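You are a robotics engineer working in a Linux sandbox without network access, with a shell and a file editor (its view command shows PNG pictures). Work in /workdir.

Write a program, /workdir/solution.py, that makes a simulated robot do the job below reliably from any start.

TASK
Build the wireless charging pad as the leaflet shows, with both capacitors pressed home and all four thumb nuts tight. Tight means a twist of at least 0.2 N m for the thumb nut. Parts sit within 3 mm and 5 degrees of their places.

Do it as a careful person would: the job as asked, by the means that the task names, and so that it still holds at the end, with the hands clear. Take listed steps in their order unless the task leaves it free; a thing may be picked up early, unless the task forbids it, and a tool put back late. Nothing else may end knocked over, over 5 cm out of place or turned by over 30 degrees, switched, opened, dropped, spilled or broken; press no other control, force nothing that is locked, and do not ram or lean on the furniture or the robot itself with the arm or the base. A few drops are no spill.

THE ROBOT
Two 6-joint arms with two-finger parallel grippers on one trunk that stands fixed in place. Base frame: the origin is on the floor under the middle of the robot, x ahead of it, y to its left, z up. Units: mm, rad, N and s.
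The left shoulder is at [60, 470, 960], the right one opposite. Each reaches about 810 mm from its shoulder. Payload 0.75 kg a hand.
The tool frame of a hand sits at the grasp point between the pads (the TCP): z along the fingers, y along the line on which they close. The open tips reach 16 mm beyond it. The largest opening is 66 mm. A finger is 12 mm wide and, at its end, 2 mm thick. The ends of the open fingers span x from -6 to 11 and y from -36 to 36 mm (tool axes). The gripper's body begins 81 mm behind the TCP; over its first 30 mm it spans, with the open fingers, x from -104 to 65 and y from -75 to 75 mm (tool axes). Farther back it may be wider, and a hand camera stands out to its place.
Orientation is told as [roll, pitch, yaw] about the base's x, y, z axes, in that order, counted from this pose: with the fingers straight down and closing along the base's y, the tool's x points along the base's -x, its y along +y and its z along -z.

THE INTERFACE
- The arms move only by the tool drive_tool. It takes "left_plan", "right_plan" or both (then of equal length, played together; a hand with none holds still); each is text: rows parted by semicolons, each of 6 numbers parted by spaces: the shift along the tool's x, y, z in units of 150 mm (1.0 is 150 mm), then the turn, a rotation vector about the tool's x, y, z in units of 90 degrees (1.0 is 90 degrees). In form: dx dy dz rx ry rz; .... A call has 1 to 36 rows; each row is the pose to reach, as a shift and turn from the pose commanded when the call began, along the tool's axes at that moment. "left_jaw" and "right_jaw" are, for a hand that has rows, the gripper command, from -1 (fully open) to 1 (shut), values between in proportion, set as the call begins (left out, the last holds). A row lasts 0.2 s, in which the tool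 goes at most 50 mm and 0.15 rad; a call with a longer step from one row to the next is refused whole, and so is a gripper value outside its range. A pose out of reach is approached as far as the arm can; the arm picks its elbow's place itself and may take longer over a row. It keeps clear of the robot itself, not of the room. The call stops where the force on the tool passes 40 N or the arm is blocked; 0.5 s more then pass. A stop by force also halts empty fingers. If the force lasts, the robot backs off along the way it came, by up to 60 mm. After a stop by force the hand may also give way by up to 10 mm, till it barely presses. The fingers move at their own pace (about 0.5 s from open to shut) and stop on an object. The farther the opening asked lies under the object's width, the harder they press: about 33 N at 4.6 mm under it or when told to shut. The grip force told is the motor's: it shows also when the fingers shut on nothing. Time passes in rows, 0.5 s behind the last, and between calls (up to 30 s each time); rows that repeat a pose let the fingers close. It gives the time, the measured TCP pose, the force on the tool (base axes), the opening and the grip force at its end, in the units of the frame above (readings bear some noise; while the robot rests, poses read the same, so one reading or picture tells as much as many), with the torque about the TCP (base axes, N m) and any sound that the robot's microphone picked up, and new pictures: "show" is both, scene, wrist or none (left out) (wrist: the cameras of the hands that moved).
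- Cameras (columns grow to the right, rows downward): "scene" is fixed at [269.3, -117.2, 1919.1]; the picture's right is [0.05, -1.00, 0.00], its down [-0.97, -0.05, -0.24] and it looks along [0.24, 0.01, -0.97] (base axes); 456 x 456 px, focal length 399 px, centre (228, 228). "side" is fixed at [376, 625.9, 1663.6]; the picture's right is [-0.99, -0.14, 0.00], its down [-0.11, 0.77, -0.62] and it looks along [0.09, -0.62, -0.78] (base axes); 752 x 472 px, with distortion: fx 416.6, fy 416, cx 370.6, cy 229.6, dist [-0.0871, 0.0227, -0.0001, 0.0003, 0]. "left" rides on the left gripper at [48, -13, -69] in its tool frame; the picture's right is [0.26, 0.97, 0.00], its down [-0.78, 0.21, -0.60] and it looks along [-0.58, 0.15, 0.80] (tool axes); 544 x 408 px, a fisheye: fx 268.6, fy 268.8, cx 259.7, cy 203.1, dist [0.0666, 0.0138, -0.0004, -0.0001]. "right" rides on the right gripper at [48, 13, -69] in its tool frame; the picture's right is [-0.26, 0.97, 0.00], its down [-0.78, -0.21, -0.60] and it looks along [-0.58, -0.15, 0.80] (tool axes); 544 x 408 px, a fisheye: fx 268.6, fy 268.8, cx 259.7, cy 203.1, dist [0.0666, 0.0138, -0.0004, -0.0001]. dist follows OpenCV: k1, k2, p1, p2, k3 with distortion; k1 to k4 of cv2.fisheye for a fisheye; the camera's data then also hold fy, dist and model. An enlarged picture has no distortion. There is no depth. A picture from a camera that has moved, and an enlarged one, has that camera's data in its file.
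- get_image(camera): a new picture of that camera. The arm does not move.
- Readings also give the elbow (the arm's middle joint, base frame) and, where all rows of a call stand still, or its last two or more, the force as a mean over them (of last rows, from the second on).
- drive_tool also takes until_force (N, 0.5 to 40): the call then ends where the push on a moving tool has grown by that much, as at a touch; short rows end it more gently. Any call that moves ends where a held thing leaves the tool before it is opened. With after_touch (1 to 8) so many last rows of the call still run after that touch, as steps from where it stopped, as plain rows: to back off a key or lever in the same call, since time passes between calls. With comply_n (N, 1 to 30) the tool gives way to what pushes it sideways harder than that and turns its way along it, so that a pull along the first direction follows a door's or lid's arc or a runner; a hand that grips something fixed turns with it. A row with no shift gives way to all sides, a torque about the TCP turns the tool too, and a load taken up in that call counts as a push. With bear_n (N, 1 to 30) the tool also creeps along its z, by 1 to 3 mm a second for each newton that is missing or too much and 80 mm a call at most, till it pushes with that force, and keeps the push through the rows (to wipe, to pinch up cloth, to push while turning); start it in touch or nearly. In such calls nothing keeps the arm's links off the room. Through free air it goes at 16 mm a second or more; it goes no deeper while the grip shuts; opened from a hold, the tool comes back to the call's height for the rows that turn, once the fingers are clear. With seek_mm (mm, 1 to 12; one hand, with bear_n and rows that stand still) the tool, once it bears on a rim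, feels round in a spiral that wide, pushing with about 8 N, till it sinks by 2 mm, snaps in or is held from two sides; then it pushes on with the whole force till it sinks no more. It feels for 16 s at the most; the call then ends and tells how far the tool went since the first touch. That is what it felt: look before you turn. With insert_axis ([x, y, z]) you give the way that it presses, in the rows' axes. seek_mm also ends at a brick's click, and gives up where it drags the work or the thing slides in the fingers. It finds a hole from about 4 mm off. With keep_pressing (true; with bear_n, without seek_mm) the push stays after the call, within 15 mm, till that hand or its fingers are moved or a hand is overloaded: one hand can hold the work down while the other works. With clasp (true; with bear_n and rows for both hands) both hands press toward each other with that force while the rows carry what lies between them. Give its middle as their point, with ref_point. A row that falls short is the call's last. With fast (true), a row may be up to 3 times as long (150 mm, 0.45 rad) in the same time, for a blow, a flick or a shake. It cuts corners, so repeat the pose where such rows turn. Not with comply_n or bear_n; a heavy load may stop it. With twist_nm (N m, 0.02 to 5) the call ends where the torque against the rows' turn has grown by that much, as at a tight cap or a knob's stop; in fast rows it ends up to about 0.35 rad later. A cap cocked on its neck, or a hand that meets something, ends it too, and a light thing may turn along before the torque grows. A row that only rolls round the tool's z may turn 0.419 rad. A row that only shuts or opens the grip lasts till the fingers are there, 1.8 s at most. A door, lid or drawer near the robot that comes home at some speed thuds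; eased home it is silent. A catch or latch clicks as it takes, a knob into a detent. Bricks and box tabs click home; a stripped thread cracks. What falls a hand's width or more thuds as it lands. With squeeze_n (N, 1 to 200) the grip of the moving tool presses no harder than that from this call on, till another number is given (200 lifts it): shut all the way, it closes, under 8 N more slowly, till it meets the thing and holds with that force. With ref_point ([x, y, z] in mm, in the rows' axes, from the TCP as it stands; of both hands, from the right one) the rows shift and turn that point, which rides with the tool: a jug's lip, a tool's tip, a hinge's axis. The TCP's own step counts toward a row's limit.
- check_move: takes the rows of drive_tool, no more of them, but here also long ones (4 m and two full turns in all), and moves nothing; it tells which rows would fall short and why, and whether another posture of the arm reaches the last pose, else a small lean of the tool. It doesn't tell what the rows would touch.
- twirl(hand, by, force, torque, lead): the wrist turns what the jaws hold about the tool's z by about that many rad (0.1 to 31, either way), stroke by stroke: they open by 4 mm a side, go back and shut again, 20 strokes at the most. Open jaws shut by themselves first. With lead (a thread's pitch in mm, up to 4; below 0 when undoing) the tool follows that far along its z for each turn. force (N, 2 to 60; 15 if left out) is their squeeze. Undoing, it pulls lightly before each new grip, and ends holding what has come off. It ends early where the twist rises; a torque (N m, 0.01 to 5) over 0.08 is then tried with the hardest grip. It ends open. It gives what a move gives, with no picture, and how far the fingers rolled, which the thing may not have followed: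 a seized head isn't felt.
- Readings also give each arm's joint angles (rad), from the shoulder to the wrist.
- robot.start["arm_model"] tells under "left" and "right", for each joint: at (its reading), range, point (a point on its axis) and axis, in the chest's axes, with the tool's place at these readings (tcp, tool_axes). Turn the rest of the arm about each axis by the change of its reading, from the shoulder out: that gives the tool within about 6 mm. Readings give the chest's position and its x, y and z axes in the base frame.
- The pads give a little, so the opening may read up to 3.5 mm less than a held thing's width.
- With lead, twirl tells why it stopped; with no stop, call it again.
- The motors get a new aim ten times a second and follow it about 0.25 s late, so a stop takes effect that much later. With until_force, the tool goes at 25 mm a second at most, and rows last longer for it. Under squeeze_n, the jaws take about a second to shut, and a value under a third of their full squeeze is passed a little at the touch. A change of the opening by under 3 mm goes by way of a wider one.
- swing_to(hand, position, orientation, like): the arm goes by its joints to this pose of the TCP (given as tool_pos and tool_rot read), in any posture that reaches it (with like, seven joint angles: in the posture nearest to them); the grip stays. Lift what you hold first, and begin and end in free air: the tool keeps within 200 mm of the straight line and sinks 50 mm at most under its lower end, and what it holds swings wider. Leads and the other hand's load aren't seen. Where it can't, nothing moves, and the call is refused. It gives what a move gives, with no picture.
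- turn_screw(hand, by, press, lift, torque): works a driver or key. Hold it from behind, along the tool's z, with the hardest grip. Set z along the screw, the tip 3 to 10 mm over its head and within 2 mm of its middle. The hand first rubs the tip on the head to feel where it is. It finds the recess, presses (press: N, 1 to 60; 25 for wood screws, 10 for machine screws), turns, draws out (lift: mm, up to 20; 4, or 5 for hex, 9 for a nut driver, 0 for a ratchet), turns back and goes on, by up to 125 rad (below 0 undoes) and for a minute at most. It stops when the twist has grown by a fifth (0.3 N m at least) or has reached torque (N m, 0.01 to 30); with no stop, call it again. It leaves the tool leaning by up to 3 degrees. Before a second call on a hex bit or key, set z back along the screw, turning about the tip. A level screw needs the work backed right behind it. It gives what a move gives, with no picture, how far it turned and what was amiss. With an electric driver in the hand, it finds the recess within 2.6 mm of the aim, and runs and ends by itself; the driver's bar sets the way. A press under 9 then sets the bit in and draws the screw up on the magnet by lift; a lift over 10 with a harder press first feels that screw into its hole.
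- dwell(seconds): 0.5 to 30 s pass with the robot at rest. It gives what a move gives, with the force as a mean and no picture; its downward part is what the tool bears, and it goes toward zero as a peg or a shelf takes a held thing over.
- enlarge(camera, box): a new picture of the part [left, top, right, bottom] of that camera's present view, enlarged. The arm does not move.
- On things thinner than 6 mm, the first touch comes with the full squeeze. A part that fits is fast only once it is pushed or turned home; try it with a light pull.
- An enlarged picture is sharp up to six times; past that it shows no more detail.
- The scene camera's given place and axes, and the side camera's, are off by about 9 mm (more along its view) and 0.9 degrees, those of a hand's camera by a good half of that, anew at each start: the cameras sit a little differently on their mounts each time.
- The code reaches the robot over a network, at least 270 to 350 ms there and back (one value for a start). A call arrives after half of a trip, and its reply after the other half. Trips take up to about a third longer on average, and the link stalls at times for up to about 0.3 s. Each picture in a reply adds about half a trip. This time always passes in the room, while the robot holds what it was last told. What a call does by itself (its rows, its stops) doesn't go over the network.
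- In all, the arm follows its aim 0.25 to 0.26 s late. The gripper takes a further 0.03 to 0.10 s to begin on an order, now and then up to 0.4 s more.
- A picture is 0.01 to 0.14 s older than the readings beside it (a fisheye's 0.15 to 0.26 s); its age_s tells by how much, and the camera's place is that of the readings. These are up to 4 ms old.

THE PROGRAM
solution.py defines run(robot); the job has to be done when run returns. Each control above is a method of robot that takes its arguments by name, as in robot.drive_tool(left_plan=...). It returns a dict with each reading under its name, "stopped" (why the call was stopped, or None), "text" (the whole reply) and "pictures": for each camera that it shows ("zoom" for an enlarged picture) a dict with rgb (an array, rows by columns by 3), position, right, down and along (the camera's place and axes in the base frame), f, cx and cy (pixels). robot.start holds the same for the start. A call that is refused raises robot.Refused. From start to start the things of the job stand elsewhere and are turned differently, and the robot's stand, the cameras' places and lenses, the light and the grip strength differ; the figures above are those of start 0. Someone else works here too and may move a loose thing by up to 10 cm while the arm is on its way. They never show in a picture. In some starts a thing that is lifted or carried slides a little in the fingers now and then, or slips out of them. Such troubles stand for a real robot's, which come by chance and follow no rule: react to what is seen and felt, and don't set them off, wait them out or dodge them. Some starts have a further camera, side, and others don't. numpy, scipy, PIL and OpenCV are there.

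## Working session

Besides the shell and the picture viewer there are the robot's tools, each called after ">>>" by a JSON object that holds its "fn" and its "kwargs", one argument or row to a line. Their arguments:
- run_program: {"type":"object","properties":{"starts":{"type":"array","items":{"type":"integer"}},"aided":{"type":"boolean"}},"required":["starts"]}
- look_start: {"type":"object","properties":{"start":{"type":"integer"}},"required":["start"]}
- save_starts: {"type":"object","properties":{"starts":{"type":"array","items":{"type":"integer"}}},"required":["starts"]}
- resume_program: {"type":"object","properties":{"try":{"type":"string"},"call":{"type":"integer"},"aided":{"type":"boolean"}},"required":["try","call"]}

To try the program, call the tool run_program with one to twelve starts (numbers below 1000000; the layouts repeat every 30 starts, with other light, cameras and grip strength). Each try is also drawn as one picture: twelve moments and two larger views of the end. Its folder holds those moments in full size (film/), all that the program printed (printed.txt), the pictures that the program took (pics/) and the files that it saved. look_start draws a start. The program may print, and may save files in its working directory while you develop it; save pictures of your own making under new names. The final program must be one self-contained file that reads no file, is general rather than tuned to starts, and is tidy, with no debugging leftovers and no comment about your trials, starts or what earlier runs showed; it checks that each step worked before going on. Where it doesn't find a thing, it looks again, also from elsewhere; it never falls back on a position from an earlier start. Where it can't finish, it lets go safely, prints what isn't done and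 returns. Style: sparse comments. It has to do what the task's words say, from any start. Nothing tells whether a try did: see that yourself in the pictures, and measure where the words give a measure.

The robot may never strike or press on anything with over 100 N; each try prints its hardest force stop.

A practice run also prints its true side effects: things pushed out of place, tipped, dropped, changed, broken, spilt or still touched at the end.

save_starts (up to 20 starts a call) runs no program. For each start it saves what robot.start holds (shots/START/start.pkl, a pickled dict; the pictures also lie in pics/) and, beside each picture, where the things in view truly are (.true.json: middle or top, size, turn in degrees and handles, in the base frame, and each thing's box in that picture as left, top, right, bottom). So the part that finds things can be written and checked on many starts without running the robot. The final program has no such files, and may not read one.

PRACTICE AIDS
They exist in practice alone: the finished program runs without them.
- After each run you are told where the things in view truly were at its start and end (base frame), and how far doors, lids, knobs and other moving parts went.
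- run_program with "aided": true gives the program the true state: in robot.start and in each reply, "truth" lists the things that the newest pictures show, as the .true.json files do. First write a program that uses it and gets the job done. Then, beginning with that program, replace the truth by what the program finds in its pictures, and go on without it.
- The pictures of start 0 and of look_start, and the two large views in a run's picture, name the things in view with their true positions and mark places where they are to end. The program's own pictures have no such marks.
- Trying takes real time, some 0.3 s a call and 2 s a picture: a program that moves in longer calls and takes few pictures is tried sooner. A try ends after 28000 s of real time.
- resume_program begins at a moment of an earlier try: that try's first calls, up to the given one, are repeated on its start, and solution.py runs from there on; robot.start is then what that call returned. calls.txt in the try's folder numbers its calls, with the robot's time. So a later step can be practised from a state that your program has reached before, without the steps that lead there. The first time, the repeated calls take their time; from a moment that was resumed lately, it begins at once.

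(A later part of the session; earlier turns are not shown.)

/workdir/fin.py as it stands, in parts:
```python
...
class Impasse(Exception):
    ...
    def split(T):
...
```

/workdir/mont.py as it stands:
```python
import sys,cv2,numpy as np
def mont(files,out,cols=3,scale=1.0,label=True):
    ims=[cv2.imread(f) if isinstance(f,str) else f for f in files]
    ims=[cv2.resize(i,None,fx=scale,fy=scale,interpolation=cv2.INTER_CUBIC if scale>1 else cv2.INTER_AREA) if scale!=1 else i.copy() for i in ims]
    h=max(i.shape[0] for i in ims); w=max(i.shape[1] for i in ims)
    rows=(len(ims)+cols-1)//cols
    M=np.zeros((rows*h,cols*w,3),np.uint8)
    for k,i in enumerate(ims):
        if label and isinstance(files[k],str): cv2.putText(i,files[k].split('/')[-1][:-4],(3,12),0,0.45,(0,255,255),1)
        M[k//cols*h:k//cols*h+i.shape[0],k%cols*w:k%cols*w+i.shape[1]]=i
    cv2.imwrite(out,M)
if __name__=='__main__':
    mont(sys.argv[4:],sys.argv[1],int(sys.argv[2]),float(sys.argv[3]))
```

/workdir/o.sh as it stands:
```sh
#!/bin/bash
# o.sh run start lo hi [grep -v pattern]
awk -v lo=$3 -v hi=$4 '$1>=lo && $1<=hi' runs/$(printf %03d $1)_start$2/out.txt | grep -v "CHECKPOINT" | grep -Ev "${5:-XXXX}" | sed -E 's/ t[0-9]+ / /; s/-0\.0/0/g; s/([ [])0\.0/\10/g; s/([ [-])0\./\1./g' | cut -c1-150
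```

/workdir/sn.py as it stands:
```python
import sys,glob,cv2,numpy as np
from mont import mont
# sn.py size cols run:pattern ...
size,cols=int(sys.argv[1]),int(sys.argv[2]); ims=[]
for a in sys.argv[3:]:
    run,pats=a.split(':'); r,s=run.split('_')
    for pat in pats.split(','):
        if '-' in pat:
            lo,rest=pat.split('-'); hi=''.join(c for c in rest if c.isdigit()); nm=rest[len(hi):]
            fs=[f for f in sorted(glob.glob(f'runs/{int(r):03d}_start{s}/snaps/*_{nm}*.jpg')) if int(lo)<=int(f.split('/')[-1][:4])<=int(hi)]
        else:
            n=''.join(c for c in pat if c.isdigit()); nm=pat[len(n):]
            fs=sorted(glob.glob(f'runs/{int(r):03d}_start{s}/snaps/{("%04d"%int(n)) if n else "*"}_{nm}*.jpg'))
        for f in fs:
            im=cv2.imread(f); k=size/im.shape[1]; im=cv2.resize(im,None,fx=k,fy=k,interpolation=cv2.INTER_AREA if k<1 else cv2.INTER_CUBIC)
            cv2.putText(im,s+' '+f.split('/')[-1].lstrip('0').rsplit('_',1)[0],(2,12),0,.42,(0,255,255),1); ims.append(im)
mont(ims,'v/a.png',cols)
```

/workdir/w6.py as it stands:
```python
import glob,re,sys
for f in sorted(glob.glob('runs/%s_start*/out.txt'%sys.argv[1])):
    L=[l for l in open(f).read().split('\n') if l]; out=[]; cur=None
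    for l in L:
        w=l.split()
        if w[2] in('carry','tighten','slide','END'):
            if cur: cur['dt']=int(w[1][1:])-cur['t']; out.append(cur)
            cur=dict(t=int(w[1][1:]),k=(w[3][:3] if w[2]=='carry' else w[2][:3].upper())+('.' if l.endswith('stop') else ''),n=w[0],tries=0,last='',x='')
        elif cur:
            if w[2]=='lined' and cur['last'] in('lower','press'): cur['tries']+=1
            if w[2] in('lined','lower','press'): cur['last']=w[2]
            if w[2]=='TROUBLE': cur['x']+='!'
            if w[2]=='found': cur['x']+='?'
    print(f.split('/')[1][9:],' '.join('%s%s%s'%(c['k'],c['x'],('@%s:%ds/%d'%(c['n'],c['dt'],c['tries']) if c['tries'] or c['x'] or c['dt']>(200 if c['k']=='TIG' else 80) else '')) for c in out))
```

>>> {"fn": "run_program", "kwargs": {
  "starts": [96,103,90,94,95,106,91,93]
}}

```text
start 96: the program ran to its end; ended at 2178 s after 707 calls; force stops 0; side effects: none; picture: runs/031_start96/film.png
truly, at the start (base frame, mm): pad base middle [600.0, 40.0, 774.0], turned -90.0 degrees; ferrite bar middle [753.0, 482.0, 746.0], turned 117.0 degrees; ferrite bar middle [764.0, 341.0, 746.0], turned -76.0 degrees; ferrite bar middle [402.0, 300.0, 746.0], turned -53.0 degrees; ferrite bar middle [468.0, 210.0, 751.0], turned -90.0 degrees; ferrite bar middle [448.0, 498.0, 746.0], turned -11.0 degrees; ferrite bar middle [447.0, 93.0, 746.0], turned -124.0 degrees; copper coil middle [631.0, 260.0, 757.0], turned -90.0 degrees; clear cover middle [648.0, -235.0, 770.0], turned -88.0 degrees; spacer middle [403.0, -333.0, 760.0], turned -108.0 degrees; spacer middle [446.0, -63.0, 760.0], turned 36.0 degrees; spacer middle [426.0, 33.0, 760.0], turned -165.0 degrees; spacer middle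 [462.0, -144.0, 765.0], turned 74.0 degrees; film capacitor middle [390.0, 452.0, 750.0], turned 74.0 degrees; film capacitor middle [500.0, 413.0, 763.0], turned -18.0 degrees; thumb nut middle [404.0, -37.0, 747.0], turned 93.0 degrees
truly, at the end (base frame, mm): pad base middle [477.0, 1.0, 774.0], turned -92.0 degrees; ferrite bar middle [494.0, 24.0, 757.0], turned 28.0 degrees; ferrite bar middle [411.0, -19.0, 757.0], turned -152.0 degrees; ferrite bar middle [413.0, 27.0, 757.0], turned -32.0 degrees; ferrite bar middle [493.0, -23.0, 757.0], turned 148.0 degrees; ferrite bar middle [451.0, -45.0, 757.0], turned 88.0 degrees; ferrite bar middle [455.0, 49.0, 757.0], turned 88.0 degrees; copper coil middle [469.0, 1.0, 775.0], turned -92.0 degrees; clear cover middle [453.0, 2.0, 802.0], turned -92.0 degrees; spacer middle [380.0, -69.0, 771.0], turned -82.0 degrees; spacer middle [386.0, 80.0, 771.0], turned 33.0 degrees; spacer middle [526.0, 73.0, 771.0], turned -168.0 degrees; spacer middle [520.0, -74.0, 771.0], turned 69.0 degrees; film capacitor middle [575.0, 57.0, 770.0], turned -92.0 degrees; film capacitor middle [570.0, -63.0, 770.0], turned 88.0 degrees; thumb nut middle [519.0, -75.0, 802.0], turned 107.0 degrees
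Not done, as a thumb nut is stuck fast on the rim of a tray. Still to fit: thumb nut.

start 103: the program ran to its end; ended at 1925 s after 615 calls; force stops 0; side effects: none; picture: runs/031_start103/film.png
truly, at the start (base frame, mm): pad base middle [587.0, 30.0, 774.0], turned -88.0 degrees; ferrite bar middle [474.0, 485.0, 746.0], turned -59.0 degrees; ferrite bar middle [638.0, 511.0, 746.0], turned 74.0 degrees; ferrite bar middle [500.0, 229.0, 751.0], turned -167.0 degrees; ferrite bar middle [417.0, 94.0, 746.0], turned -20.0 degrees; ferrite bar middle [413.0, 37.0, 746.0], turned 41.0 degrees; ferrite bar middle [417.0, 376.0, 746.0], turned -86.0 degrees; copper coil middle [631.0, 260.0, 757.0], turned -90.0 degrees; clear cover middle [641.0, -225.0, 770.0], turned -90.0 degrees; spacer middle [400.0, -148.0, 760.0], turned 157.0 degrees; spacer middle [660.0, -431.0, 760.0], turned -6.0 degrees; spacer middle [444.0, -43.0, 760.0], turned -51.0 degrees; spacer middle [572.0, -103.0, 765.0], turned 26.0 degrees; film capacitor middle [569.0, 431.0, 764.0], turned 115.0 degrees; film capacitor middle [723.0, 384.0, 758.0], turned -95.0 degrees; thumb nut middle [458.0, -215.0, 752.0], turned 128.0 degrees
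truly, at the end (base frame, mm): pad base middle [479.0, 2.0, 774.0], turned -89.0 degrees; ferrite bar middle [457.0, -46.0, 757.0], turned 92.0 degrees; ferrite bar middle [495.0, 26.0, 757.0], turned -149.0 degrees; ferrite bar middle [414.0, 24.0, 757.0], turned 151.0 degrees; ferrite bar middle [454.0, 48.0, 757.0], turned -89.0 degrees; ferrite bar middle [497.0, -21.0, 757.0], turned -28.0 degrees; ferrite bar middle [415.0, -23.0, 757.0], turned 31.0 degrees; copper coil middle [471.0, 1.0, 775.0], turned -89.0 degrees; clear cover middle [455.0, 1.0, 802.0], turned -88.0 degrees; spacer middle [388.0, -75.0, 771.0], turned 172.0 degrees; spacer middle [384.0, 73.0, 771.0], turned 53.0 degrees; spacer middle [528.0, -71.0, 771.0], turned -65.0 degrees; spacer middle [523.0, 77.0, 771.0], turned -3.0 degrees; film capacitor middle [574.0, 64.0, 770.0], turned 91.0 degrees; film capacitor middle [577.0, -56.0, 771.0], turned 92.0 degrees; thumb nut middle [527.0, -71.0, 802.0], turned 94.0 degrees
Not done, as a thumb nut is stuck fast on the rim of a tray. Still to fit: thumb nut.

start 90: the program ran to its end; ended at 2145 s after 672 calls; force stops 0; side effects: none; picture: runs/031_start90/film.png
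truly, at the start (base frame, mm): pad base middle [600.0, -60.0, 774.0], turned -90.0 degrees; ferrite bar middle [557.0, 282.0, 751.0], turned 179.0 degrees; ferrite bar middle [474.0, 133.0, 751.0], turned 28.0 degrees; ferrite bar middle [730.0, 383.0, 746.0], turned -82.0 degrees; ferrite bar middle [401.0, 302.0, 746.0], turned -122.0 degrees; ferrite bar middle [573.0, 381.0, 746.0], turned 62.0 degrees; ferrite bar middle [411.0, -14.0, 746.0], turned 66.0 degrees; copper coil middle [637.0, 164.0, 757.0], turned -4.0 degrees; clear cover middle [641.0, -325.0, 770.0], turned -90.0 degrees; spacer middle [433.0, -94.0, 760.0], turned 159.0 degrees; spacer middle [501.0, -393.0, 765.0], turned -157.0 degrees; spacer middle [548.0, -177.0, 760.0], turned 69.0 degrees; spacer middle [533.0, -525.0, 760.0], turned -164.0 degrees; film capacitor middle [493.0, 328.0, 764.0], turned -77.0 degrees; film capacitor middle [648.0, 379.0, 758.0], turned -49.0 degrees; thumb nut middle [527.0, -272.0, 752.0], turned 39.0 degrees
truly, at the end (base frame, mm): pad base middle [483.0, -23.0, 774.0], turned -90.0 degrees; ferrite bar middle [499.0, 0.0, 757.0], turned 30.0 degrees; ferrite bar middle [418.0, 0.0, 757.0], turned -29.0 degrees; ferrite bar middle [459.0, -70.0, 757.0], turned 90.0 degrees; ferrite bar middle [499.0, -47.0, 757.0], turned 150.0 degrees; ferrite bar middle [459.0, 24.0, 757.0], turned 90.0 degrees; ferrite bar middle [418.0, -46.0, 757.0], turned 30.0 degrees; copper coil middle [475.0, -23.0, 775.0], turned -90.0 degrees; clear cover middle [459.0, -24.0, 802.0], turned -90.0 degrees; spacer middle [530.0, -97.0, 771.0], turned 157.0 degrees; spacer middle [528.0, 51.0, 771.0], turned 111.0 degrees; spacer middle [389.0, 50.0, 771.0], turned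 99.0 degrees; spacer middle [390.0, -97.0, 771.0], turned -104.0 degrees; film capacitor middle [579.0, -83.0, 770.0], turned -90.0 degrees; film capacitor middle [579.0, 38.0, 771.0], turned -90.0 degrees; thumb nut middle [389.0, -97.0, 802.0], turned 40.0 degrees

start 94: the program ran to its end; ended at 2106 s after 673 calls; force stops 0; side effects: none; picture: runs/031_start94/film.png
truly, at the start (base frame, mm): pad base middle [589.0, 78.0, 774.0], turned -88.0 degrees; ferrite bar middle [489.0, 391.0, 751.0], turned 140.0 degrees; ferrite bar middle [704.0, 513.0, 746.0], turned -1.0 degrees; ferrite bar middle [573.0, 538.0, 746.0], turned -68.0 degrees; ferrite bar middle [420.0, 85.0, 746.0], turned 118.0 degrees; ferrite bar middle [476.0, 254.0, 751.0], turned -81.0 degrees; ferrite bar middle [432.0, 178.0, 746.0], turned -152.0 degrees; copper coil middle [631.0, 310.0, 757.0], turned -90.0 degrees; clear cover middle [641.0, -175.0, 770.0], turned -90.0 degrees; spacer middle [422.0, -194.0, 760.0], turned -52.0 degrees; spacer middle [503.0, -234.0, 765.0], turned -102.0 degrees; spacer middle [419.0, -107.0, 760.0], turned 158.0 degrees; spacer middle [396.0, -154.0, 760.0], turned 65.0 degrees; film capacitor middle [470.0, 533.0, 758.0], turned -17.0 degrees; film capacitor middle [568.0, 436.0, 763.0], turned -113.0 degrees; thumb nut middle [424.0, -339.0, 747.0], turned 62.0 degrees
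truly, at the end (base frame, mm): pad base middle [486.0, 55.0, 774.0], turned -89.0 degrees; ferrite bar middle [421.0, 78.0, 757.0], turned 151.0 degrees; ferrite bar middle [503.0, 32.0, 757.0], turned -29.0 degrees; ferrite bar middle [422.0, 31.0, 757.0], turned 31.0 degrees; ferrite bar middle [463.0, 8.0, 757.0], turned 91.0 degrees; ferrite bar middle [502.0, 79.0, 757.0], turned 31.0 degrees; ferrite bar middle [461.0, 102.0, 757.0], turned 91.0 degrees; copper coil middle [478.0, 55.0, 775.0], turned -89.0 degrees; clear cover middle [462.0, 55.0, 802.0], turned -89.0 degrees; spacer middle [390.0, 127.0, 771.0], turned -63.0 degrees; spacer middle [533.0, -18.0, 771.0], turned 4.0 degrees; spacer middle [531.0, 130.0, 771.0], turned 112.0 degrees; spacer middle [393.0, -21.0, 771.0], turned 76.0 degrees; film capacitor middle [581.0, 117.0, 770.0], turned 90.0 degrees; film capacitor middle [583.0, -3.0, 770.0], turned 91.0 degrees; thumb nut middle [393.0, -21.0, 802.0], turned 86.0 degrees

start 95: the program ran to its end; ended at 1969 s after 611 calls; force stops 0; side effects: none; picture: runs/031_start95/film.png
truly, at the start (base frame, mm): pad base middle [542.0, -2.0, 774.0], turned -86.0 degrees; ferrite bar middle [517.0, 336.0, 751.0], turned -52.0 degrees; ferrite bar middle [415.0, 283.0, 751.0], turned -167.0 degrees; ferrite bar middle [607.0, 425.0, 746.0], turned 10.0 degrees; ferrite bar middle [395.0, 429.0, 746.0], turned 146.0 degrees; ferrite bar middle [379.0, 32.0, 746.0], turned -53.0 degrees; ferrite bar middle [354.0, 210.0, 746.0], turned 43.0 degrees; copper coil middle [581.0, 210.0, 757.0], turned -90.0 degrees; clear cover middle [591.0, -275.0, 770.0], turned -90.0 degrees; spacer middle [382.0, -106.0,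 760.0], turned -156.0 degrees; spacer middle [465.0, -128.0, 760.0], turned 33.0 degrees; spacer middle [435.0, -505.0, 760.0], turned -129.0 degrees; spacer middle [570.0, -154.0, 765.0], turned 129.0 degrees; film capacitor middle [447.0, 425.0, 750.0], turned -156.0 degrees; film capacitor middle [369.0, 139.0, 762.0], turned 150.0 degrees; thumb nut middle [447.0, -311.0, 752.0], turned 116.0 degrees
truly, at the end (base frame, mm): pad base middle [426.0, -4.0, 774.0], turned -95.0 degrees; ferrite bar middle [444.0, 18.0, 757.0], turned -154.0 degrees; ferrite bar middle [398.0, -49.0, 757.0], turned -95.0 degrees; ferrite bar middle [440.0, -29.0, 757.0], turned -34.0 degrees; ferrite bar middle [364.0, 25.0, 757.0], turned 145.0 degrees; ferrite bar middle [406.0, 45.0, 757.0], turned -95.0 degrees; ferrite bar middle [360.0, -22.0, 757.0], turned -154.0 degrees; copper coil middle [418.0, -4.0, 775.0], turned -94.0 degrees; clear cover middle [402.0, -1.0, 802.0], turned -95.0 degrees; spacer middle [478.0, 66.0, 771.0], turned 170.0 degrees; spacer middle [466.0, -81.0, 771.0], turned 42.0 degrees; spacer middle [326.0, -69.0, 771.0], turned -79.0 degrees; spacer middle [338.0, 78.0, 771.0], turned 156.0 degrees; film capacitor middle [526.0, 48.0, 770.0], turned -95.0 degrees; film capacitor middle [515.0, -72.0, 771.0], turned 86.0 degrees; thumb nut middle [338.0, 78.0, 802.0], turned 118.0 degrees

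start 106: the program ran to its end; ended at 1936 s after 611 calls; force stops 0; side effects: none; picture: runs/031_start106/film.png
truly, at the start (base frame, mm): pad base middle [500.0, 90.0, 774.0], turned -90.0 degrees; ferrite bar middle [644.0, 529.0, 746.0], turned 73.0 degrees; ferrite bar middle [689.0, 443.0, 746.0], turned -78.0 degrees; ferrite bar middle [485.0, 452.0, 751.0], turned 78.0 degrees; ferrite bar middle [362.0, 257.0, 751.0], turned -169.0 degrees; ferrite bar middle [474.0, 588.0, 746.0], turned -14.0 degrees; ferrite bar middle [390.0, 421.0, 751.0], turned -87.0 degrees; copper coil middle [531.0, 310.0, 757.0], turned -90.0 degrees; clear cover middle [541.0, -175.0, 770.0], turned -90.0 degrees; spacer middle [326.0, 132.0, 760.0], turned -158.0 degrees; spacer middle [349.0, 85.0, 760.0], turned -98.0 degrees; spacer middle [346.0, -344.0, 748.0], turned 179.0 degrees; spacer middle [320.0, -102.0, 760.0], turned -14.0 degrees; film capacitor middle [570.0, 478.0, 765.0], turned 114.0 degrees; film capacitor middle [339.0, 412.0, 764.0], turned -5.0 degrees; thumb nut middle [403.0, -385.0, 747.0], turned 126.0 degrees
truly, at the end (base frame, mm): pad base middle [412.0, 59.0, 774.0], turned -86.0 degrees; ferrite bar middle [431.0, 37.0, 757.0], turned -25.0 degrees; ferrite bar middle [392.0, 11.0, 757.0], turned 94.0 degrees; ferrite bar middle [346.0, 78.0, 757.0], turned -26.0 degrees; ferrite bar middle [385.0, 105.0, 757.0], turned 94.0 degrees; ferrite bar middle [427.0, 84.0, 757.0], turned 34.0 degrees; ferrite bar middle [350.0, 31.0, 757.0], turned -146.0 degrees; copper coil middle [404.0, 59.0, 775.0], turned -85.0 degrees; clear cover middle [388.0, 58.0, 802.0], turned -85.0 degrees; spacer middle [452.0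, 137.0, 771.0], turned -139.0 degrees; spacer middle [313.0, 126.0, 771.0], turned -94.0 degrees; spacer middle [324.0, -22.0, 771.0], turned -159.0 degrees; spacer middle [464.0, -10.0, 771.0], turned -55.0 degrees; film capacitor middle [503.0, 127.0, 770.0], turned 95.0 degrees; film capacitor middle [512.0, 7.0, 770.0], turned 95.0 degrees; thumb nut middle [324.0, -22.0, 802.0], turned 26.0 degrees

start 91: the program ran to its end; ended at 1985 s after 649 calls; force stops 0; side effects: none; picture: runs/031_start91/film.png
truly, at the start (base frame, mm): pad base middle [497.0, 76.0, 774.0], turned -86.0 degrees; ferrite bar middle [421.0, 428.0, 751.0], turned -140.0 degrees; ferrite bar middle [617.0, 519.0, 746.0], turned -129.0 degrees; ferrite bar middle [326.0, 93.0, 746.0], turned 41.0 degrees; ferrite bar middle [325.0, 157.0, 746.0], turned 165.0 degrees; ferrite bar middle [377.0, 347.0, 751.0], turned -162.0 degrees; ferrite bar middle [357.0, 293.0, 751.0], turned -43.0 degrees; copper coil middle [531.0, 310.0, 757.0], turned -90.0 degrees; clear cover middle [541.0, -175.0, 770.0], turned -90.0 degrees; spacer middle [307.0, -187.0, 760.0], turned -64.0 degrees; spacer middle [439.0, -52.0, 765.0], turned -141.0 degrees; spacer middle [525.0, -53.0, 765.0], turned 95.0 degrees; spacer middle [323.0, -14.0, 760.0], turned -91.0 degrees; film capacitor middle [301.0, 432.0, 758.0], turned -66.0 degrees; film capacitor middle [695.0, 468.0, 758.0], turned 39.0 degrees; thumb nut middle [352.0, -57.0, 752.0], turned -78.0 degrees
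truly, at the end (base frame, mm): pad base middle [415.0, 56.0, 774.0], turned -85.0 degrees; ferrite bar middle [353.0, 27.0, 757.0], turned -145.0 degrees; ferrite bar middle [433.0, 34.0, 757.0], turned 155.0 degrees; ferrite bar middle [395.0, 7.0, 757.0], turned 95.0 degrees; ferrite bar middle [348.0, 74.0, 757.0], turned 155.0 degrees; ferrite bar middle [387.0, 101.0, 757.0], turned 95.0 degrees; ferrite bar middle [429.0, 81.0, 757.0], turned 35.0 degrees; copper coil middle [407.0, 55.0, 775.0], turned -85.0 degrees; clear cover middle [391.0, 54.0, 802.0], turned -86.0 degrees; spacer middle [327.0, -25.0, 771.0], turned -44.0 degrees; spacer middle [467.0, -14.0, 771.0], turned -122.0 degrees; spacer middle [315.0, 122.0, 771.0], turned 115.0 degrees; spacer middle [454.0, 134.0, 771.0], turned -26.0 degrees; film capacitor middle [506.0, 124.0, 770.0], turned 94.0 degrees; film capacitor middle [515.0, 4.0, 770.0], turned -85.0 degrees; thumb nut middle [455.0, 133.0, 802.0], turned 113.0 degrees

start 93: the program ran to its end; ended at 1980 s after 618 calls; force stops 0; side effects: none; picture: runs/031_start93/film.png
truly, at the start (base frame, mm): pad base middle [446.0, -54.0, 774.0], turned -93.0 degrees; ferrite bar middle [280.0, 403.0, 746.0], turned -79.0 degrees; ferrite bar middle [394.0, 302.0, 751.0], turned -5.0 degrees; ferrite bar middle [623.0, 181.0, 746.0], turned 0.0 degrees; ferrite bar middle [511.0, 381.0, 746.0], turned 162.0 degrees; ferrite bar middle [280.0, -123.0, 746.0], turned 88.0 degrees; ferrite bar middle [325.0, 251.0, 751.0], turned -153.0 degrees; copper coil middle [481.0, 160.0, 757.0], turned -90.0 degrees; clear cover middle [491.0, -325.0, 770.0], turned -90.0 degrees; spacer middle [441.0,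 -444.0, 765.0], turned -134.0 degrees; spacer middle [309.0, -261.0, 765.0], turned -72.0 degrees; spacer middle [349.0, -256.0, 765.0], turned 2.0 degrees; spacer middle [564.0, -206.0, 765.0], turned 76.0 degrees; film capacitor middle [346.0, 407.0, 758.0], turned 77.0 degrees; film capacitor middle [653.0, 273.0, 758.0], turned 53.0 degrees; thumb nut middle [265.0, -491.0, 747.0], turned -5.0 degrees
truly, at the end (base frame, mm): pad base middle [414.0, -28.0, 774.0], turned -94.0 degrees; ferrite bar middle [387.0, -73.0, 757.0], turned 86.0 degrees; ferrite bar middle [394.0, 20.0, 757.0], turned -94.0 degrees; ferrite bar middle [429.0, -53.0, 757.0], turned -34.0 degrees; ferrite bar middle [351.0, 0.0, 757.0], turned 146.0 degrees; ferrite bar middle [433.0, -6.0, 757.0], turned 26.0 degrees; ferrite bar middle [348.0, -47.0, 757.0], turned -154.0 degrees; copper coil middle [407.0, -28.0, 775.0], turned -94.0 degrees; clear cover middle [390.0, -26.0, 802.0], turned -94.0 degrees; spacer middle [455.0, -105.0, 771.0], turned -1.0 degrees; spacer middle [316.0, -96.0, 771.0], turned -42.0 degrees; spacer middle [325.0, 52.0, 771.0], turned 41.0 degrees; spacer middle [465.0, 43.0, 771.0], turned 88.0 degrees; film capacitor middle [514.0, 26.0, 770.0], turned -94.0 degrees; film capacitor middle [506.0, -94.0, 771.0], turned -93.0 degrees; thumb nut middle [315.0, -95.0, 802.0], turned 26.0 degrees
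```

```bash
cd /workdir && export OMP_NUM_THREADS=1 && for s in 96 103 90 94 95 106 91 93; do echo "$s: $(cat runs/031_start$s/printed.txt | head -3) | tight $(grep -c 'clinch.*tight' runs/031_start$s/out.txt) | snaps $(grep -c 'HEARD.*snap' runs/031_start$s/out.txt) | pops $(grep -c 'HEARD.*pop' runs/031_start$s/out.txt) | $(grep HEARD runs/031_start$s/out.txt | grep -v snap | tr '\n' ';')"; grep TROUBLE runs/031_start$s/out.txt | cut -c1-140; done; python3 w6.py 031; grep -h "inspect capacitor" runs/031_start*/out.txt | cut -c1-120; grep -h "clinch.*tight" runs/031_start*/out.txt | cut -c1-120
```

```text
96: Not done, as a thumb nut is stuck fast on the rim of a tray. Still to fit: thumb nut. | tight 3 | snaps 2 | pops 0 | 
103: Not done, as a thumb nut is stuck fast on the rim of a tray. Still to fit: thumb nut. | tight 3 | snaps 2 | pops 0 | 
90:  | tight 4 | snaps 2 | pops 0 | 
94:  | tight 4 | snaps 2 | pops 0 | 
95:  | tight 4 | snaps 2 | pops 0 | 
106:  | tight 4 | snaps 2 | pops 0 | 
91:  | tight 4 | snaps 2 | pops 0 | 
60 t212 TROUBLE stopped in row 7 (left hand): the held thing left the tool; the commanded pose is now the measured one
93:  | tight 4 | snaps 2 | pops 0 | 
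103 spa. fer. fer. SLI fer fer fer fer@124:74s/2 fer. fer fer. fer. fer@199:68s/1 coi cap cap. cap. cap@286:78s/1 spa spa spa spa cov thu@413:67s/1 TIG thu@467:63s/2 TIG@489:223s/0 thu TIG thu
106 spa. spa. SLI fer fer fer fer?@115:19s/0 fer fer fer. fer coi coi cap cap spa spa spa spa@306:75s/1 cov thu TIG thu TIG@424:227s/0 thu@496:99s/2 TIG thu TIG
90 spa. fer. SLI fer fer fer fer@116:75s/2 fer. fer fer. fer@177:73s/2 coi cap. cap?@230:33s/0 cap cap spa@270:73s/2 spa spa spa@339:68s/1 cov thu TIG thu?@428:20s/0 thu@432:47s/1 TIG@449:219s/0 thu@520:84s/4 TIG thu TIG@595:250s/0
91 spa. fer. fer.!?@55:34s/0 fer. SLI fer fer fer fer@133:69s/2 fer fer. fer. fer@193:64s/1 coi cap cap spa spa spa@320:69s/1 spa@347:76s/3 cov@377:61s/2 thu@401:60s/1 TIG thu TIG@473:221s/0 thu@543:72s/3 TIG thu TIG
93 thu. SLI fer@61:64s/1 fer fer fer@114:66s/1 fer fer. fer coi cap cap. cap spa spa@270:90s/5 spa spa@324:68s/1 spa@351:70s/1 cov thu@396:68s/1 TIG thu TIG thu TIG thu TIG
94 fer. fer. SLI fer@69:48s/1 fer fer fer@116:57s/1 fer fer coi@163:60s/1 cap cap SLI spa spa spa@276:104s/5 spa@310:78s/2 spa@338:74s/1 cov thu TIG thu@428:89s/5 TIG@460:289s/0 thu TIG thu. thu TIG
95 spa. fer. SLI fer fer fer fer fer@132:68s/1 fer coi@170:63s/1 cap cap. cap?@227:20s/0 cap spa@248:96s/4 spa@285:69s/1 spa@310:71s/2 spa cov thu@380:71s/2 TIG thu@441:46s/1 TIG thu TIG thu TIG@561:202s/0
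96 thu. spa. spa. fer. SLI fer fer fer fer@142:98s/4 fer. fer. fer. fer. fer fer. fer. fer. fer. fer. fer coi cap. cap cap. cap. cap@390:71s/1 spa spa spa spa@479:61s/1 cov thu TIG thu TIG@587:208s/0 thu thu TIG
259 t831 inspect capacitor 0.82 473 [-0.6 0.3 -0.0 0.4 -0.7 -0.3]
315 t1010 inspect capacitor 0.84 482 [-0.5 -0.5 0.4 1.5 -0.6 0.3]
220 t717 inspect capacitor 0.90 430 [-0.1 -0.1 0.0 1.0 -0.8 0.5]
239 t777 inspect capacitor 0.90 414 [-0.3 -0.0 0.1 -0.0 -1.9 0.0]
253 t834 inspect capacitor 0.81 483 [-0.7 0.0 0.5 0.0 -0.3 0.6]
270 t887 inspect capacitor 0.84 442 [0.2 0.8 0.3 -2.1 -0.9 -0.1]
256 t779 inspect capacitor 0.83 460 [0.2 0.2 -2.0 0.5 -0.5 -0.1]
277 t845 inspect capacitor 0.87 502 [-0.5 0.0 -0.5 -0.2 -0.8 -0.3]
220 t718 inspect capacitor 0.87 488 [-0.3 0.4 -0.1 -1.6 -0.5 -0.3]
250 t813 inspect capacitor 0.93 439 [-0.3 0.0 0.5 -0.8 -0.7 0.4]
203 t644 inspect capacitor 0.81 422 [-1.0 0.1 0.5 1.1 -0.5 0.3]
222 t700 inspect capacitor 0.86 472 [-0.3 -0.2 -0.2 0.2 -1.5 -0.1]
212 t683 inspect capacitor 0.81 445 [-1.1 0.0 0.4 0.3 -5.2 0.1]
248 t811 inspect capacitor 0.81 475 [-0.1 0.3 -0.3 -0.5 -0.5 -0.5]
362 t1141 inspect capacitor 0.89 377 [-0.1 -0.2 -0.0 0.1 -0.5 0.4]
418 t1309 inspect capacitor 0.89 411 [0.1 0.1 0.1 -0.9 -2.1 0.0]
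464 t1439 clinch 9 18 25 26 40 29 23 9 33 tight g 32 [0.6 -0.8 0.3 -0.2 0.0 0.7]
559 t1725 clinch 10 5 27 23 11 28 24 17 17 tight g 32 [1.5 0.1 1.6 0.1 -0.2 0.1]
608 t1896 clinch 10 17 15 35 39 30 23 16 37 37 tight g 32 [4.5 1.7 0.8 0.0 -0.3 1.0]
405 t1252 clinch 32 0 6 7 10 9 11 6 7 12 5 12 14 25 38 27 25 17 27 30 tight g 22 [0.3 -0.7 0.6 -0.2 -0.1 0.6]
493 t1522 clinch 10 15 27 19 10 23 24 15 4 tight g 22 [0.8 0.2 1.9 -0.2 -0.1 -0.2]
557 t1744 clinch 10 17 17 22 30 24 24 18 26 26 tight g 22 [0.5 -0.3 -0.0 -0.0 0.1 0.6]
607 t1926 clinch 10 16 29 37 30 14 22 35 25 tight g 22 [0.3 -0.7 0.1 0.2 0.2 0.6]
425 t1340 clinch 9 21 34 43 38 27 16 28 40 tight g 33 [0.4 -0.7 -0.1 -0.2 -0.2 0.5]
517 t1626 clinch 16 -1 7 4 17 21 33 35 37 26 14 27 39 tight g 33 [1.5 -0.4 0.8 -0.2 -0.2 0.7]
576 t1834 clinch 8 26 23 20 42 40 26 13 tight g 33 [0.4 0.2 -0.2 0.1 -0.1 -0.1]
668 t2133 clinch 8 36 30 21 13 24 29 22 tight g 33 [-0.0 -0.4 1.8 -0.3 -0.2 0.1]
456 t1339 clinch 24 0 3 9 3 8 6 12 17 20 24 29 40 53 41 19 32 tight g 33 [3.5 1.8 -2.4 0.4 -0.4 0.4]
540 t1598 clinch 9 26 36 34 23 15 15 18 tight g 33 [0.1 0.3 -1.1 -0.2 0.1 0.6]
598 t1802 clinch 9 19 44 31 31 16 21 42 30 tight g 33 [-0.5 1.2 0.0 0.2 0.3 0.6]
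644 t1969 clinch 8 34 26 22 13 38 39 35 tight g 33 [-4.9 -3.7 0.0 0.1 0.6 0.3]
445 t1372 clinch 8 28 27 19 19 35 41 35 tight g 33 [-4.0 2.8 -0.2 0.1 0.1 1.1]
504 t1553 clinch 34 10 10 7 6 11 9 10 7 6 12 6 14 15 31 33 33 25 12 23 35 tight g 33 [-0.6 0.2 -0.6 -0.2 -0.0 0.8]
568 t1799 clinch 8 40 30 19 17 22 33 26 tight g 33 [1.0 0.0 2.3 -0.4 -0.1 0.7]
614 t1968 clinch 8 22 32 41 28 21 16 37 tight g 33 [-0.5 -0.1 0.7 -0.1 0.1 0.9]
425 t1319 clinch 8 32 27 19 10 31 28 22 tight g 28 [-0.0 0.0 -0.1 -0.1 0.1 0.5]
552 t1696 clinch 11 22 23 0 3 10 6 25 tight g 29 [1.5 0.4 1.8 -0.2 -0.4 0.3]
609 t1882 clinch 28 9 8 13 10 11 12 6 8 6 15 28 18 18 32 40 26 15 tight g 28 [0.0 0.1 0.2 0.2 0.0 0.4]
669 t2096 clinch 8 29 24 12 17 41 30 20 tight g 28 [-1.0 0.8 -0.5 0.2 0.1 0.5]
438 t1347 clinch 23 8 8 13 9 13 15 18 15 19 24 32 40 55 47 20 31 tight g 33 [4.2 2.1 1.6 0.5 -0.7 0.4]
489 t1510 clinch 18 9 9 13 6 12 27 40 47 30 21 24 6 tight g 33 [-1.5 3.0 -0.1 0.2 -0.3 0.4]
538 t1692 clinch 8 27 31 42 36 27 15 38 tight g 33 [-0.5 0.7 0.4 0.0 0.2 0.5]
607 t1958 clinch 10 9 26 19 19 28 39 33 23 tight g 33 [0.5 0.1 1.4 -0.2 0.2 0.5]
570 t1733 clinch 25 10 7 9 9 9 13 9 9 19 24 28 37 43 40 31 21 tight g 34 [-0.3 0.4 -0.2 -0.1 -0.2 0.5]
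647 t1978 clinch 14 0 5 13 31 38 36 24 11 34 33 tight g 33 [0.1 0.2 2.9 -0.0 -0.5 0.7]
703 t2167 clinch 22 7 11 12 11 13 9 13 22 31 33 25 14 33 47 tight g 33 [0.5 0.8 -0.6 -0.2 -0.1 1.1]
```

View /workdir/runs/031_start90/film.png

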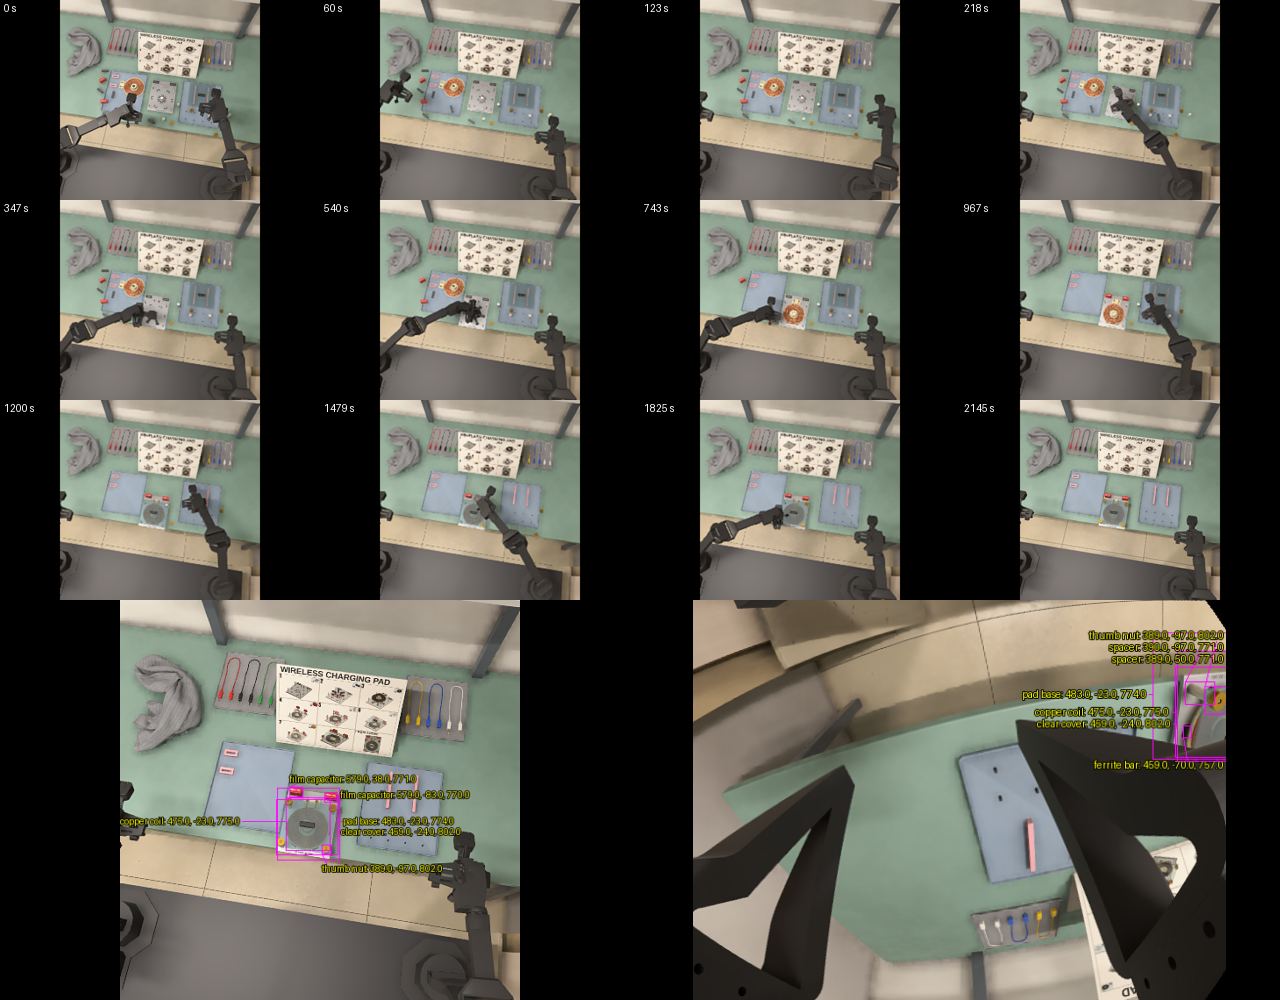

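```bash
cd /workdir && ./o.sh 31 95 186 213 'base' | head -60; python3 - <<'EOF'
import glob,re,numpy as np
R=[]
for f in sorted(glob.glob('runs/0[23]*_start*/out.txt')):
    if int(f.split('/')[1][:3])<23: continue
    L=open(f).read().split('\n'); c=None; sn=False
    for l in L:
        if 'carry capacitor' in l: c=l; sn=False
        if 'HEARD' in l and 'snap' in l: sn=True
        if 'inspect capacitor' in l and c and sn:
            v=[float(x) for x in re.findall(r'-?\d+\.\d+',l.split('[')[1])]
            w=re.findall(r'w(\d+) l(\d+)',c)[1]
            R.append((np.hypot(v[3],v[4]),f.split('/')[1],l.split()[0],w,v))
R.sort(reverse=True)
print(len(R)); 
for r in R[:16]: print('%.1f'%r[0],*r[1:])
for w in ('20','42'):
    t=np.array([r[0] for r in R if r[3][0]==w]); print(w,len(t),np.percentile(t,[50,90,97]).round(1))
EOF
python3 sn.py 420 3 31_95:206-213inspect 31_95:246-249inspect 31_95:200-209held
```

```text
186 lower 1.50 [-.8 .4 .6 -.3 -.1 .2] [-1.7 1.0 0]
187 lower -1.50 [-.7 .3 .5 -.3 -.2 .3] [-1.6 .3 3.8]
188 held .62/0.60 700 px .7  [.2 -.1 .1 0 .2 .2] w 34.6
188 in [-.1 .3 .5 -.3 -.2 .2]
192 inspect coil .71 1400 [.1 -.2 .1 -.1 .4 .3]
192 routes capacitor [9.8 9.1]
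192 carry capacitor r(370,135,764 t31) w42 l48 q0.95 g9 -> r(529,-63,773 t0) w42 l23 q0.75 g9 seat
195 refit capacitor .66 453 False [-.3 .9 .6 .4 -1.0 1.0] .55
196 home r -1 [-.1 -.8 .2 -.1 .1 -.1] bias [0 .8 4.0 -.8 -.5 .4] q2 .98
197 reached [-.8 -1.2 -.7 0 .2 .1]
198 shut 41.00 of 42 33.00
198 held .81/0.58 221 px 1.4 NEW [-.1 .1 -.5 -.4 -1.1 1.1] w 41.0
198 skew [-.7 1.2] [.3 .3 -.1 -.4 .3 -.2]
200 held .85/0.45 222 px 2.4 NEW [.6 -.1 .8 .2 1.9 0] w 40.9
201 home r 1 [.9 -.6 .6 .1 0 0] bias [.9 .9 -1.6 0 2.1 1.4] q2 .79
201 held .88/0.85 220 px .6  [.2 0 0 .2 .8 -.2] w 40.9
201 lined up [-.3 0] [.8 -.5 10.7 .1 -.1 -.1]
202 home r 1 [.5 .4 1.6 .1 0 0] bias [1.1 1.1 0 -.7 .9 2.1] q2 .79
202 held .87/0.84 220 px .7  [.1 0 .1 .2 .7 -.3] w 40.9
202 lined up [-.3 0] [.7 .5 11.6 .1 0 -.1]
203 press [1.2 .3 4.6 .1 -.1 .1] [1.2 .7 3.0]
204 press [.6 .3 3.7 0 -.3 .2] [1.8 1.0 6.7]
205 press [.8 .2 3.2 .1 -.4 -.2] [3.5 2.1 9.3]
206 press [.8 .1 2.8 .2 -.4 -.2] [6.5 6.0 8.9]
207 press [.9 0 1.1 .4 -.4 -.1] [9.0 6.5 11.0]
208 HEARD snap
208 press [-.6 -.2 -1.6 .3 -.1 -.3] [7.6 6.8 14.2]
208 press [-.6 -.2 -1.6 .3 -.1 -.3] [7.6 6.8 14.2]
212 inspect capacitor .81 445 [-1.1 0 .4 .3 -5.2 .1]
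212 routes capacitor [9.7]
212 carry capacitor l(449,425,750 t90) w42 l45 q1.92 g9 -> l(429,328,766 t0) w42 l45 q1.06 g9 stop
95
5.2 031_start95 212 ('42', '23') [-1.1, 0.0, 0.4, 0.3, -5.2, 0.1]
4.2 023_start5 127 ('42', '45') [2.1, 0.3, 0.2, -0.8, 4.1, 0.0]
4.1 023_start5 130 ('42', '45') [2.0, 0.4, 0.3, -0.9, 4.0, 0.2]
3.0 023_start13 99 ('42', '30') [-0.2, 0.1, -0.2, -0.2, -3.0, 0.7]
3.0 030_start85 292 ('20', '38') [-0.3, 0.6, 0.3, -2.1, -2.1, 0.1]
2.9 023_start6 127 ('42', '45') [1.5, 0.2, -0.1, -1.1, 2.7, -0.4]
2.5 023_start26 101 ('20', '30') [0.3, 0.0, -0.5, 0.4, -2.5, -0.2]
2.5 024_start58 301 ('20', '45') [0.4, -0.2, 0.4, 0.5, -2.4, -0.7]
2.4 024_start56 289 ('20', '45') [1.1, -0.4, -1.2, -0.9, -2.2, 0.1]
2.4 027_start87 233 ('20', '38') [0.2, -0.3, -0.1, 0.6, -2.3, -0.5]
2.3 030_start82 238 ('20', '23') [-0.4, -0.0, 0.1, -0.2, -2.3, -0.1]
2.3 023_start5 159 ('42', '45') [0.7, 0.8, -0.3, -0.0, 2.3, -0.4]
2.3 031_start96 418 ('20', '45') [0.1, 0.1, 0.1, -0.9, -2.1, 0.0]
2.3 031_start90 270 ('20', '52') [0.2, 0.8, 0.3, -2.1, -0.9, -0.1]
2.2 024_start47 234 ('20', '38') [0.3, -0.5, -1.1, 1.4, -1.7, -0.5]
2.2 023_start22 90 ('42', '45') [1.3, 0.3, 0.1, -1.5, 1.6, -0.4]
20 80 [1.3 2.2 2.4]
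42 15 [1.7 4.1 4.8]
```

View /workdir/v/a.png

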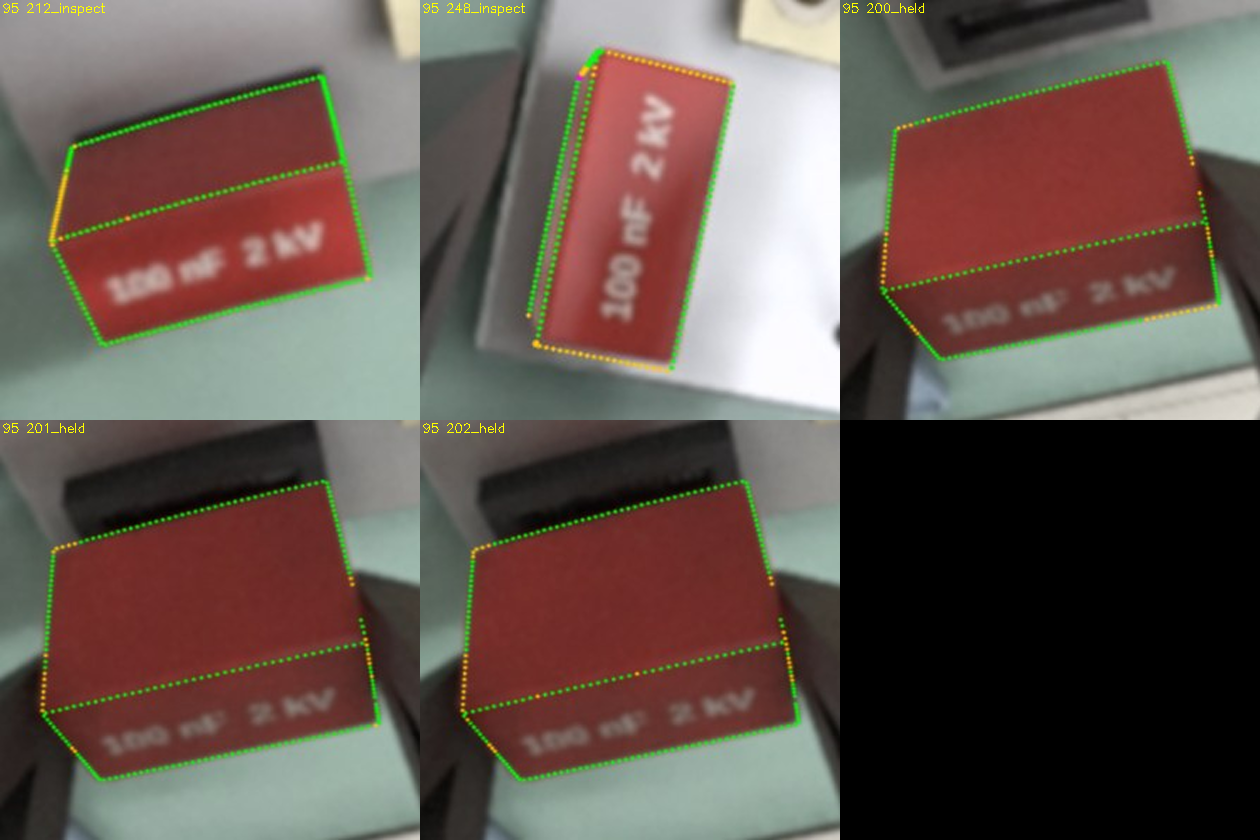

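```bash
cd /workdir && ./o.sh 23 5 120 160 'base|home|lined' | head -50; grep -l "HEARD.*pop" runs/0*/out.txt; grep -h "carry capacitor.*seat$" runs/03[01]_start*/out.txt | grep -c "w42.*w42"; grep "carry capacitor.*seat$" runs/03[01]_start*/out.txt | grep "w42" | cut -c1-170; cat st.py
```

```text
120 press [1.2 -.3 5.0 -.7 -.1 .5] [-3.6 4.2 5.8]
121 press [1.4 -.4 4.0 -.5 .2 .5] [-2.7 4.2 9.0]
122 press [1.6 -.6 3.4 -.6 .2 .4] [2.0 -1.6 9.6]
123 HEARD snap
123 press [1.5 -.3 1.2 -.6 .2 .3] [3.3 -2.1 10.2]
123 press [1.5 -.3 1.2 -.6 .2 .3] [3.3 -2.1 10.2]
123 press [1.5 -.3 1.2 -.6 .2 .3] [3.3 -2.1 10.2]
127 inspect capacitor .88 501 [2.1 .3 .2 -.8 4.1 0]
130 inspect capacitor .82 1224 [2.0 .4 .3 -.9 4.0 .2]
130 found capacitor
130 routes capacitor [8.2]
130 carry capacitor r(468,-457,750 t90) w42 l0 q1.66 g9 -> r(425,-277,755 t90) w42 l0 q1.64 g5 stop
132 refit capacitor .89 251 True [-.2 -.1 -.4 0 .1 -.3]
134 reached [-1.2 .4 -.3 .2 .2 0]
135 shut 40.90 of 42 27.90
135 held .87/0.87 182 px .4 NEW [0 .1 -.1 -.1 .1 .1] w 40.9
135 skew [.5 0] [-.2 0 .4 0 0 0]
137 held .89/0.80 226 px .8  [-.2 -.1 0 0 .8 -.2] w 40.9
139 down [.1 .4 -.3 .2 .1 -.1]
142 refit capacitor .81 254 True [.4 .8 0 .1 .1 .2]
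142 routes capacitor [4.2]
142 carry capacitor r(425,-276,755 t90) w42 l45 q1.70 g9 -> r(531,-49,773 t0) w42 l45 q1.08 g9 seat
144 refit capacitor .89 260 True [.1 -.1 -.2 .2 .1 .1]
146 reached [-.2 -.1 .3 0 .2 -.2]
147 shut 40.90 of 42 29.00
147 held .86/0.79 244 px .8 NEW [-.1 0 .2 0 -1.3 .1] w 40.9
147 skew [.2 1.3] [-.1 0 .2 -.9 -.9 0]
149 held .83/0.70 169 px 1.4 NEW [.2 0 -.9 -.1 -2.5 .1] w 40.9
150 held .80/0.81 169 px .4  [.1 0 -.1 0 .1 .2] w 40.9
151 press [1.3 .4 5.7 .1 -.3 .2] [-4.4 -6.6 3.9]
152 press [1.6 .4 4.8 .3 -.2 -.1] [-5.7 -8.0 7.2]
153 press [1.2 .2 3.5 .3 0 -.2] [-2.9 -4.7 9.0]
154 press [1.2 .4 2.4 .4 .1 -.3] [2.2 .1 8.6]
155 HEARD snap
155 press [.9 .2 .4 .3 .2 0] [4.9 4.2 11.0]
155 press [.9 .2 .4 .3 .2 0] [4.9 4.2 11.0]
155 press [.9 .2 .4 .3 .2 0] [4.9 4.2 11.0]
159 inspect capacitor .91 455 [.7 .8 -.3 0 2.3 -.4]
2
runs/030_start86/out.txt:440 t1611 carry capacitor l(412,307,750 t90) w42 l38 q1.13 g9 -> l(587,69,773 t0) w42 l52 q0.92 g9 seat
runs/031_start95/out.txt:192 t620 carry capacitor r(370,135,764 t31) w42 l48 q0.95 g9 -> r(529,-63,773 t0) w42 l23 q0.75 g9 seat
exec(open('cx.py').read())
class R:
    Refused=KeyError
    def __init__(s,run): s.start=load_log(f'runs/{run}/log.pkl')[0]['r']; s.n=0
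def state(run,n=None):
    fs=sorted(glob.glob(f'runs/{run}/snaps/state*.pkl')); f=fs[-1] if n is None else [f for f in fs if int(f[-8:-4])<=n][-1]
    return restore(Job(R(run)),f)
```

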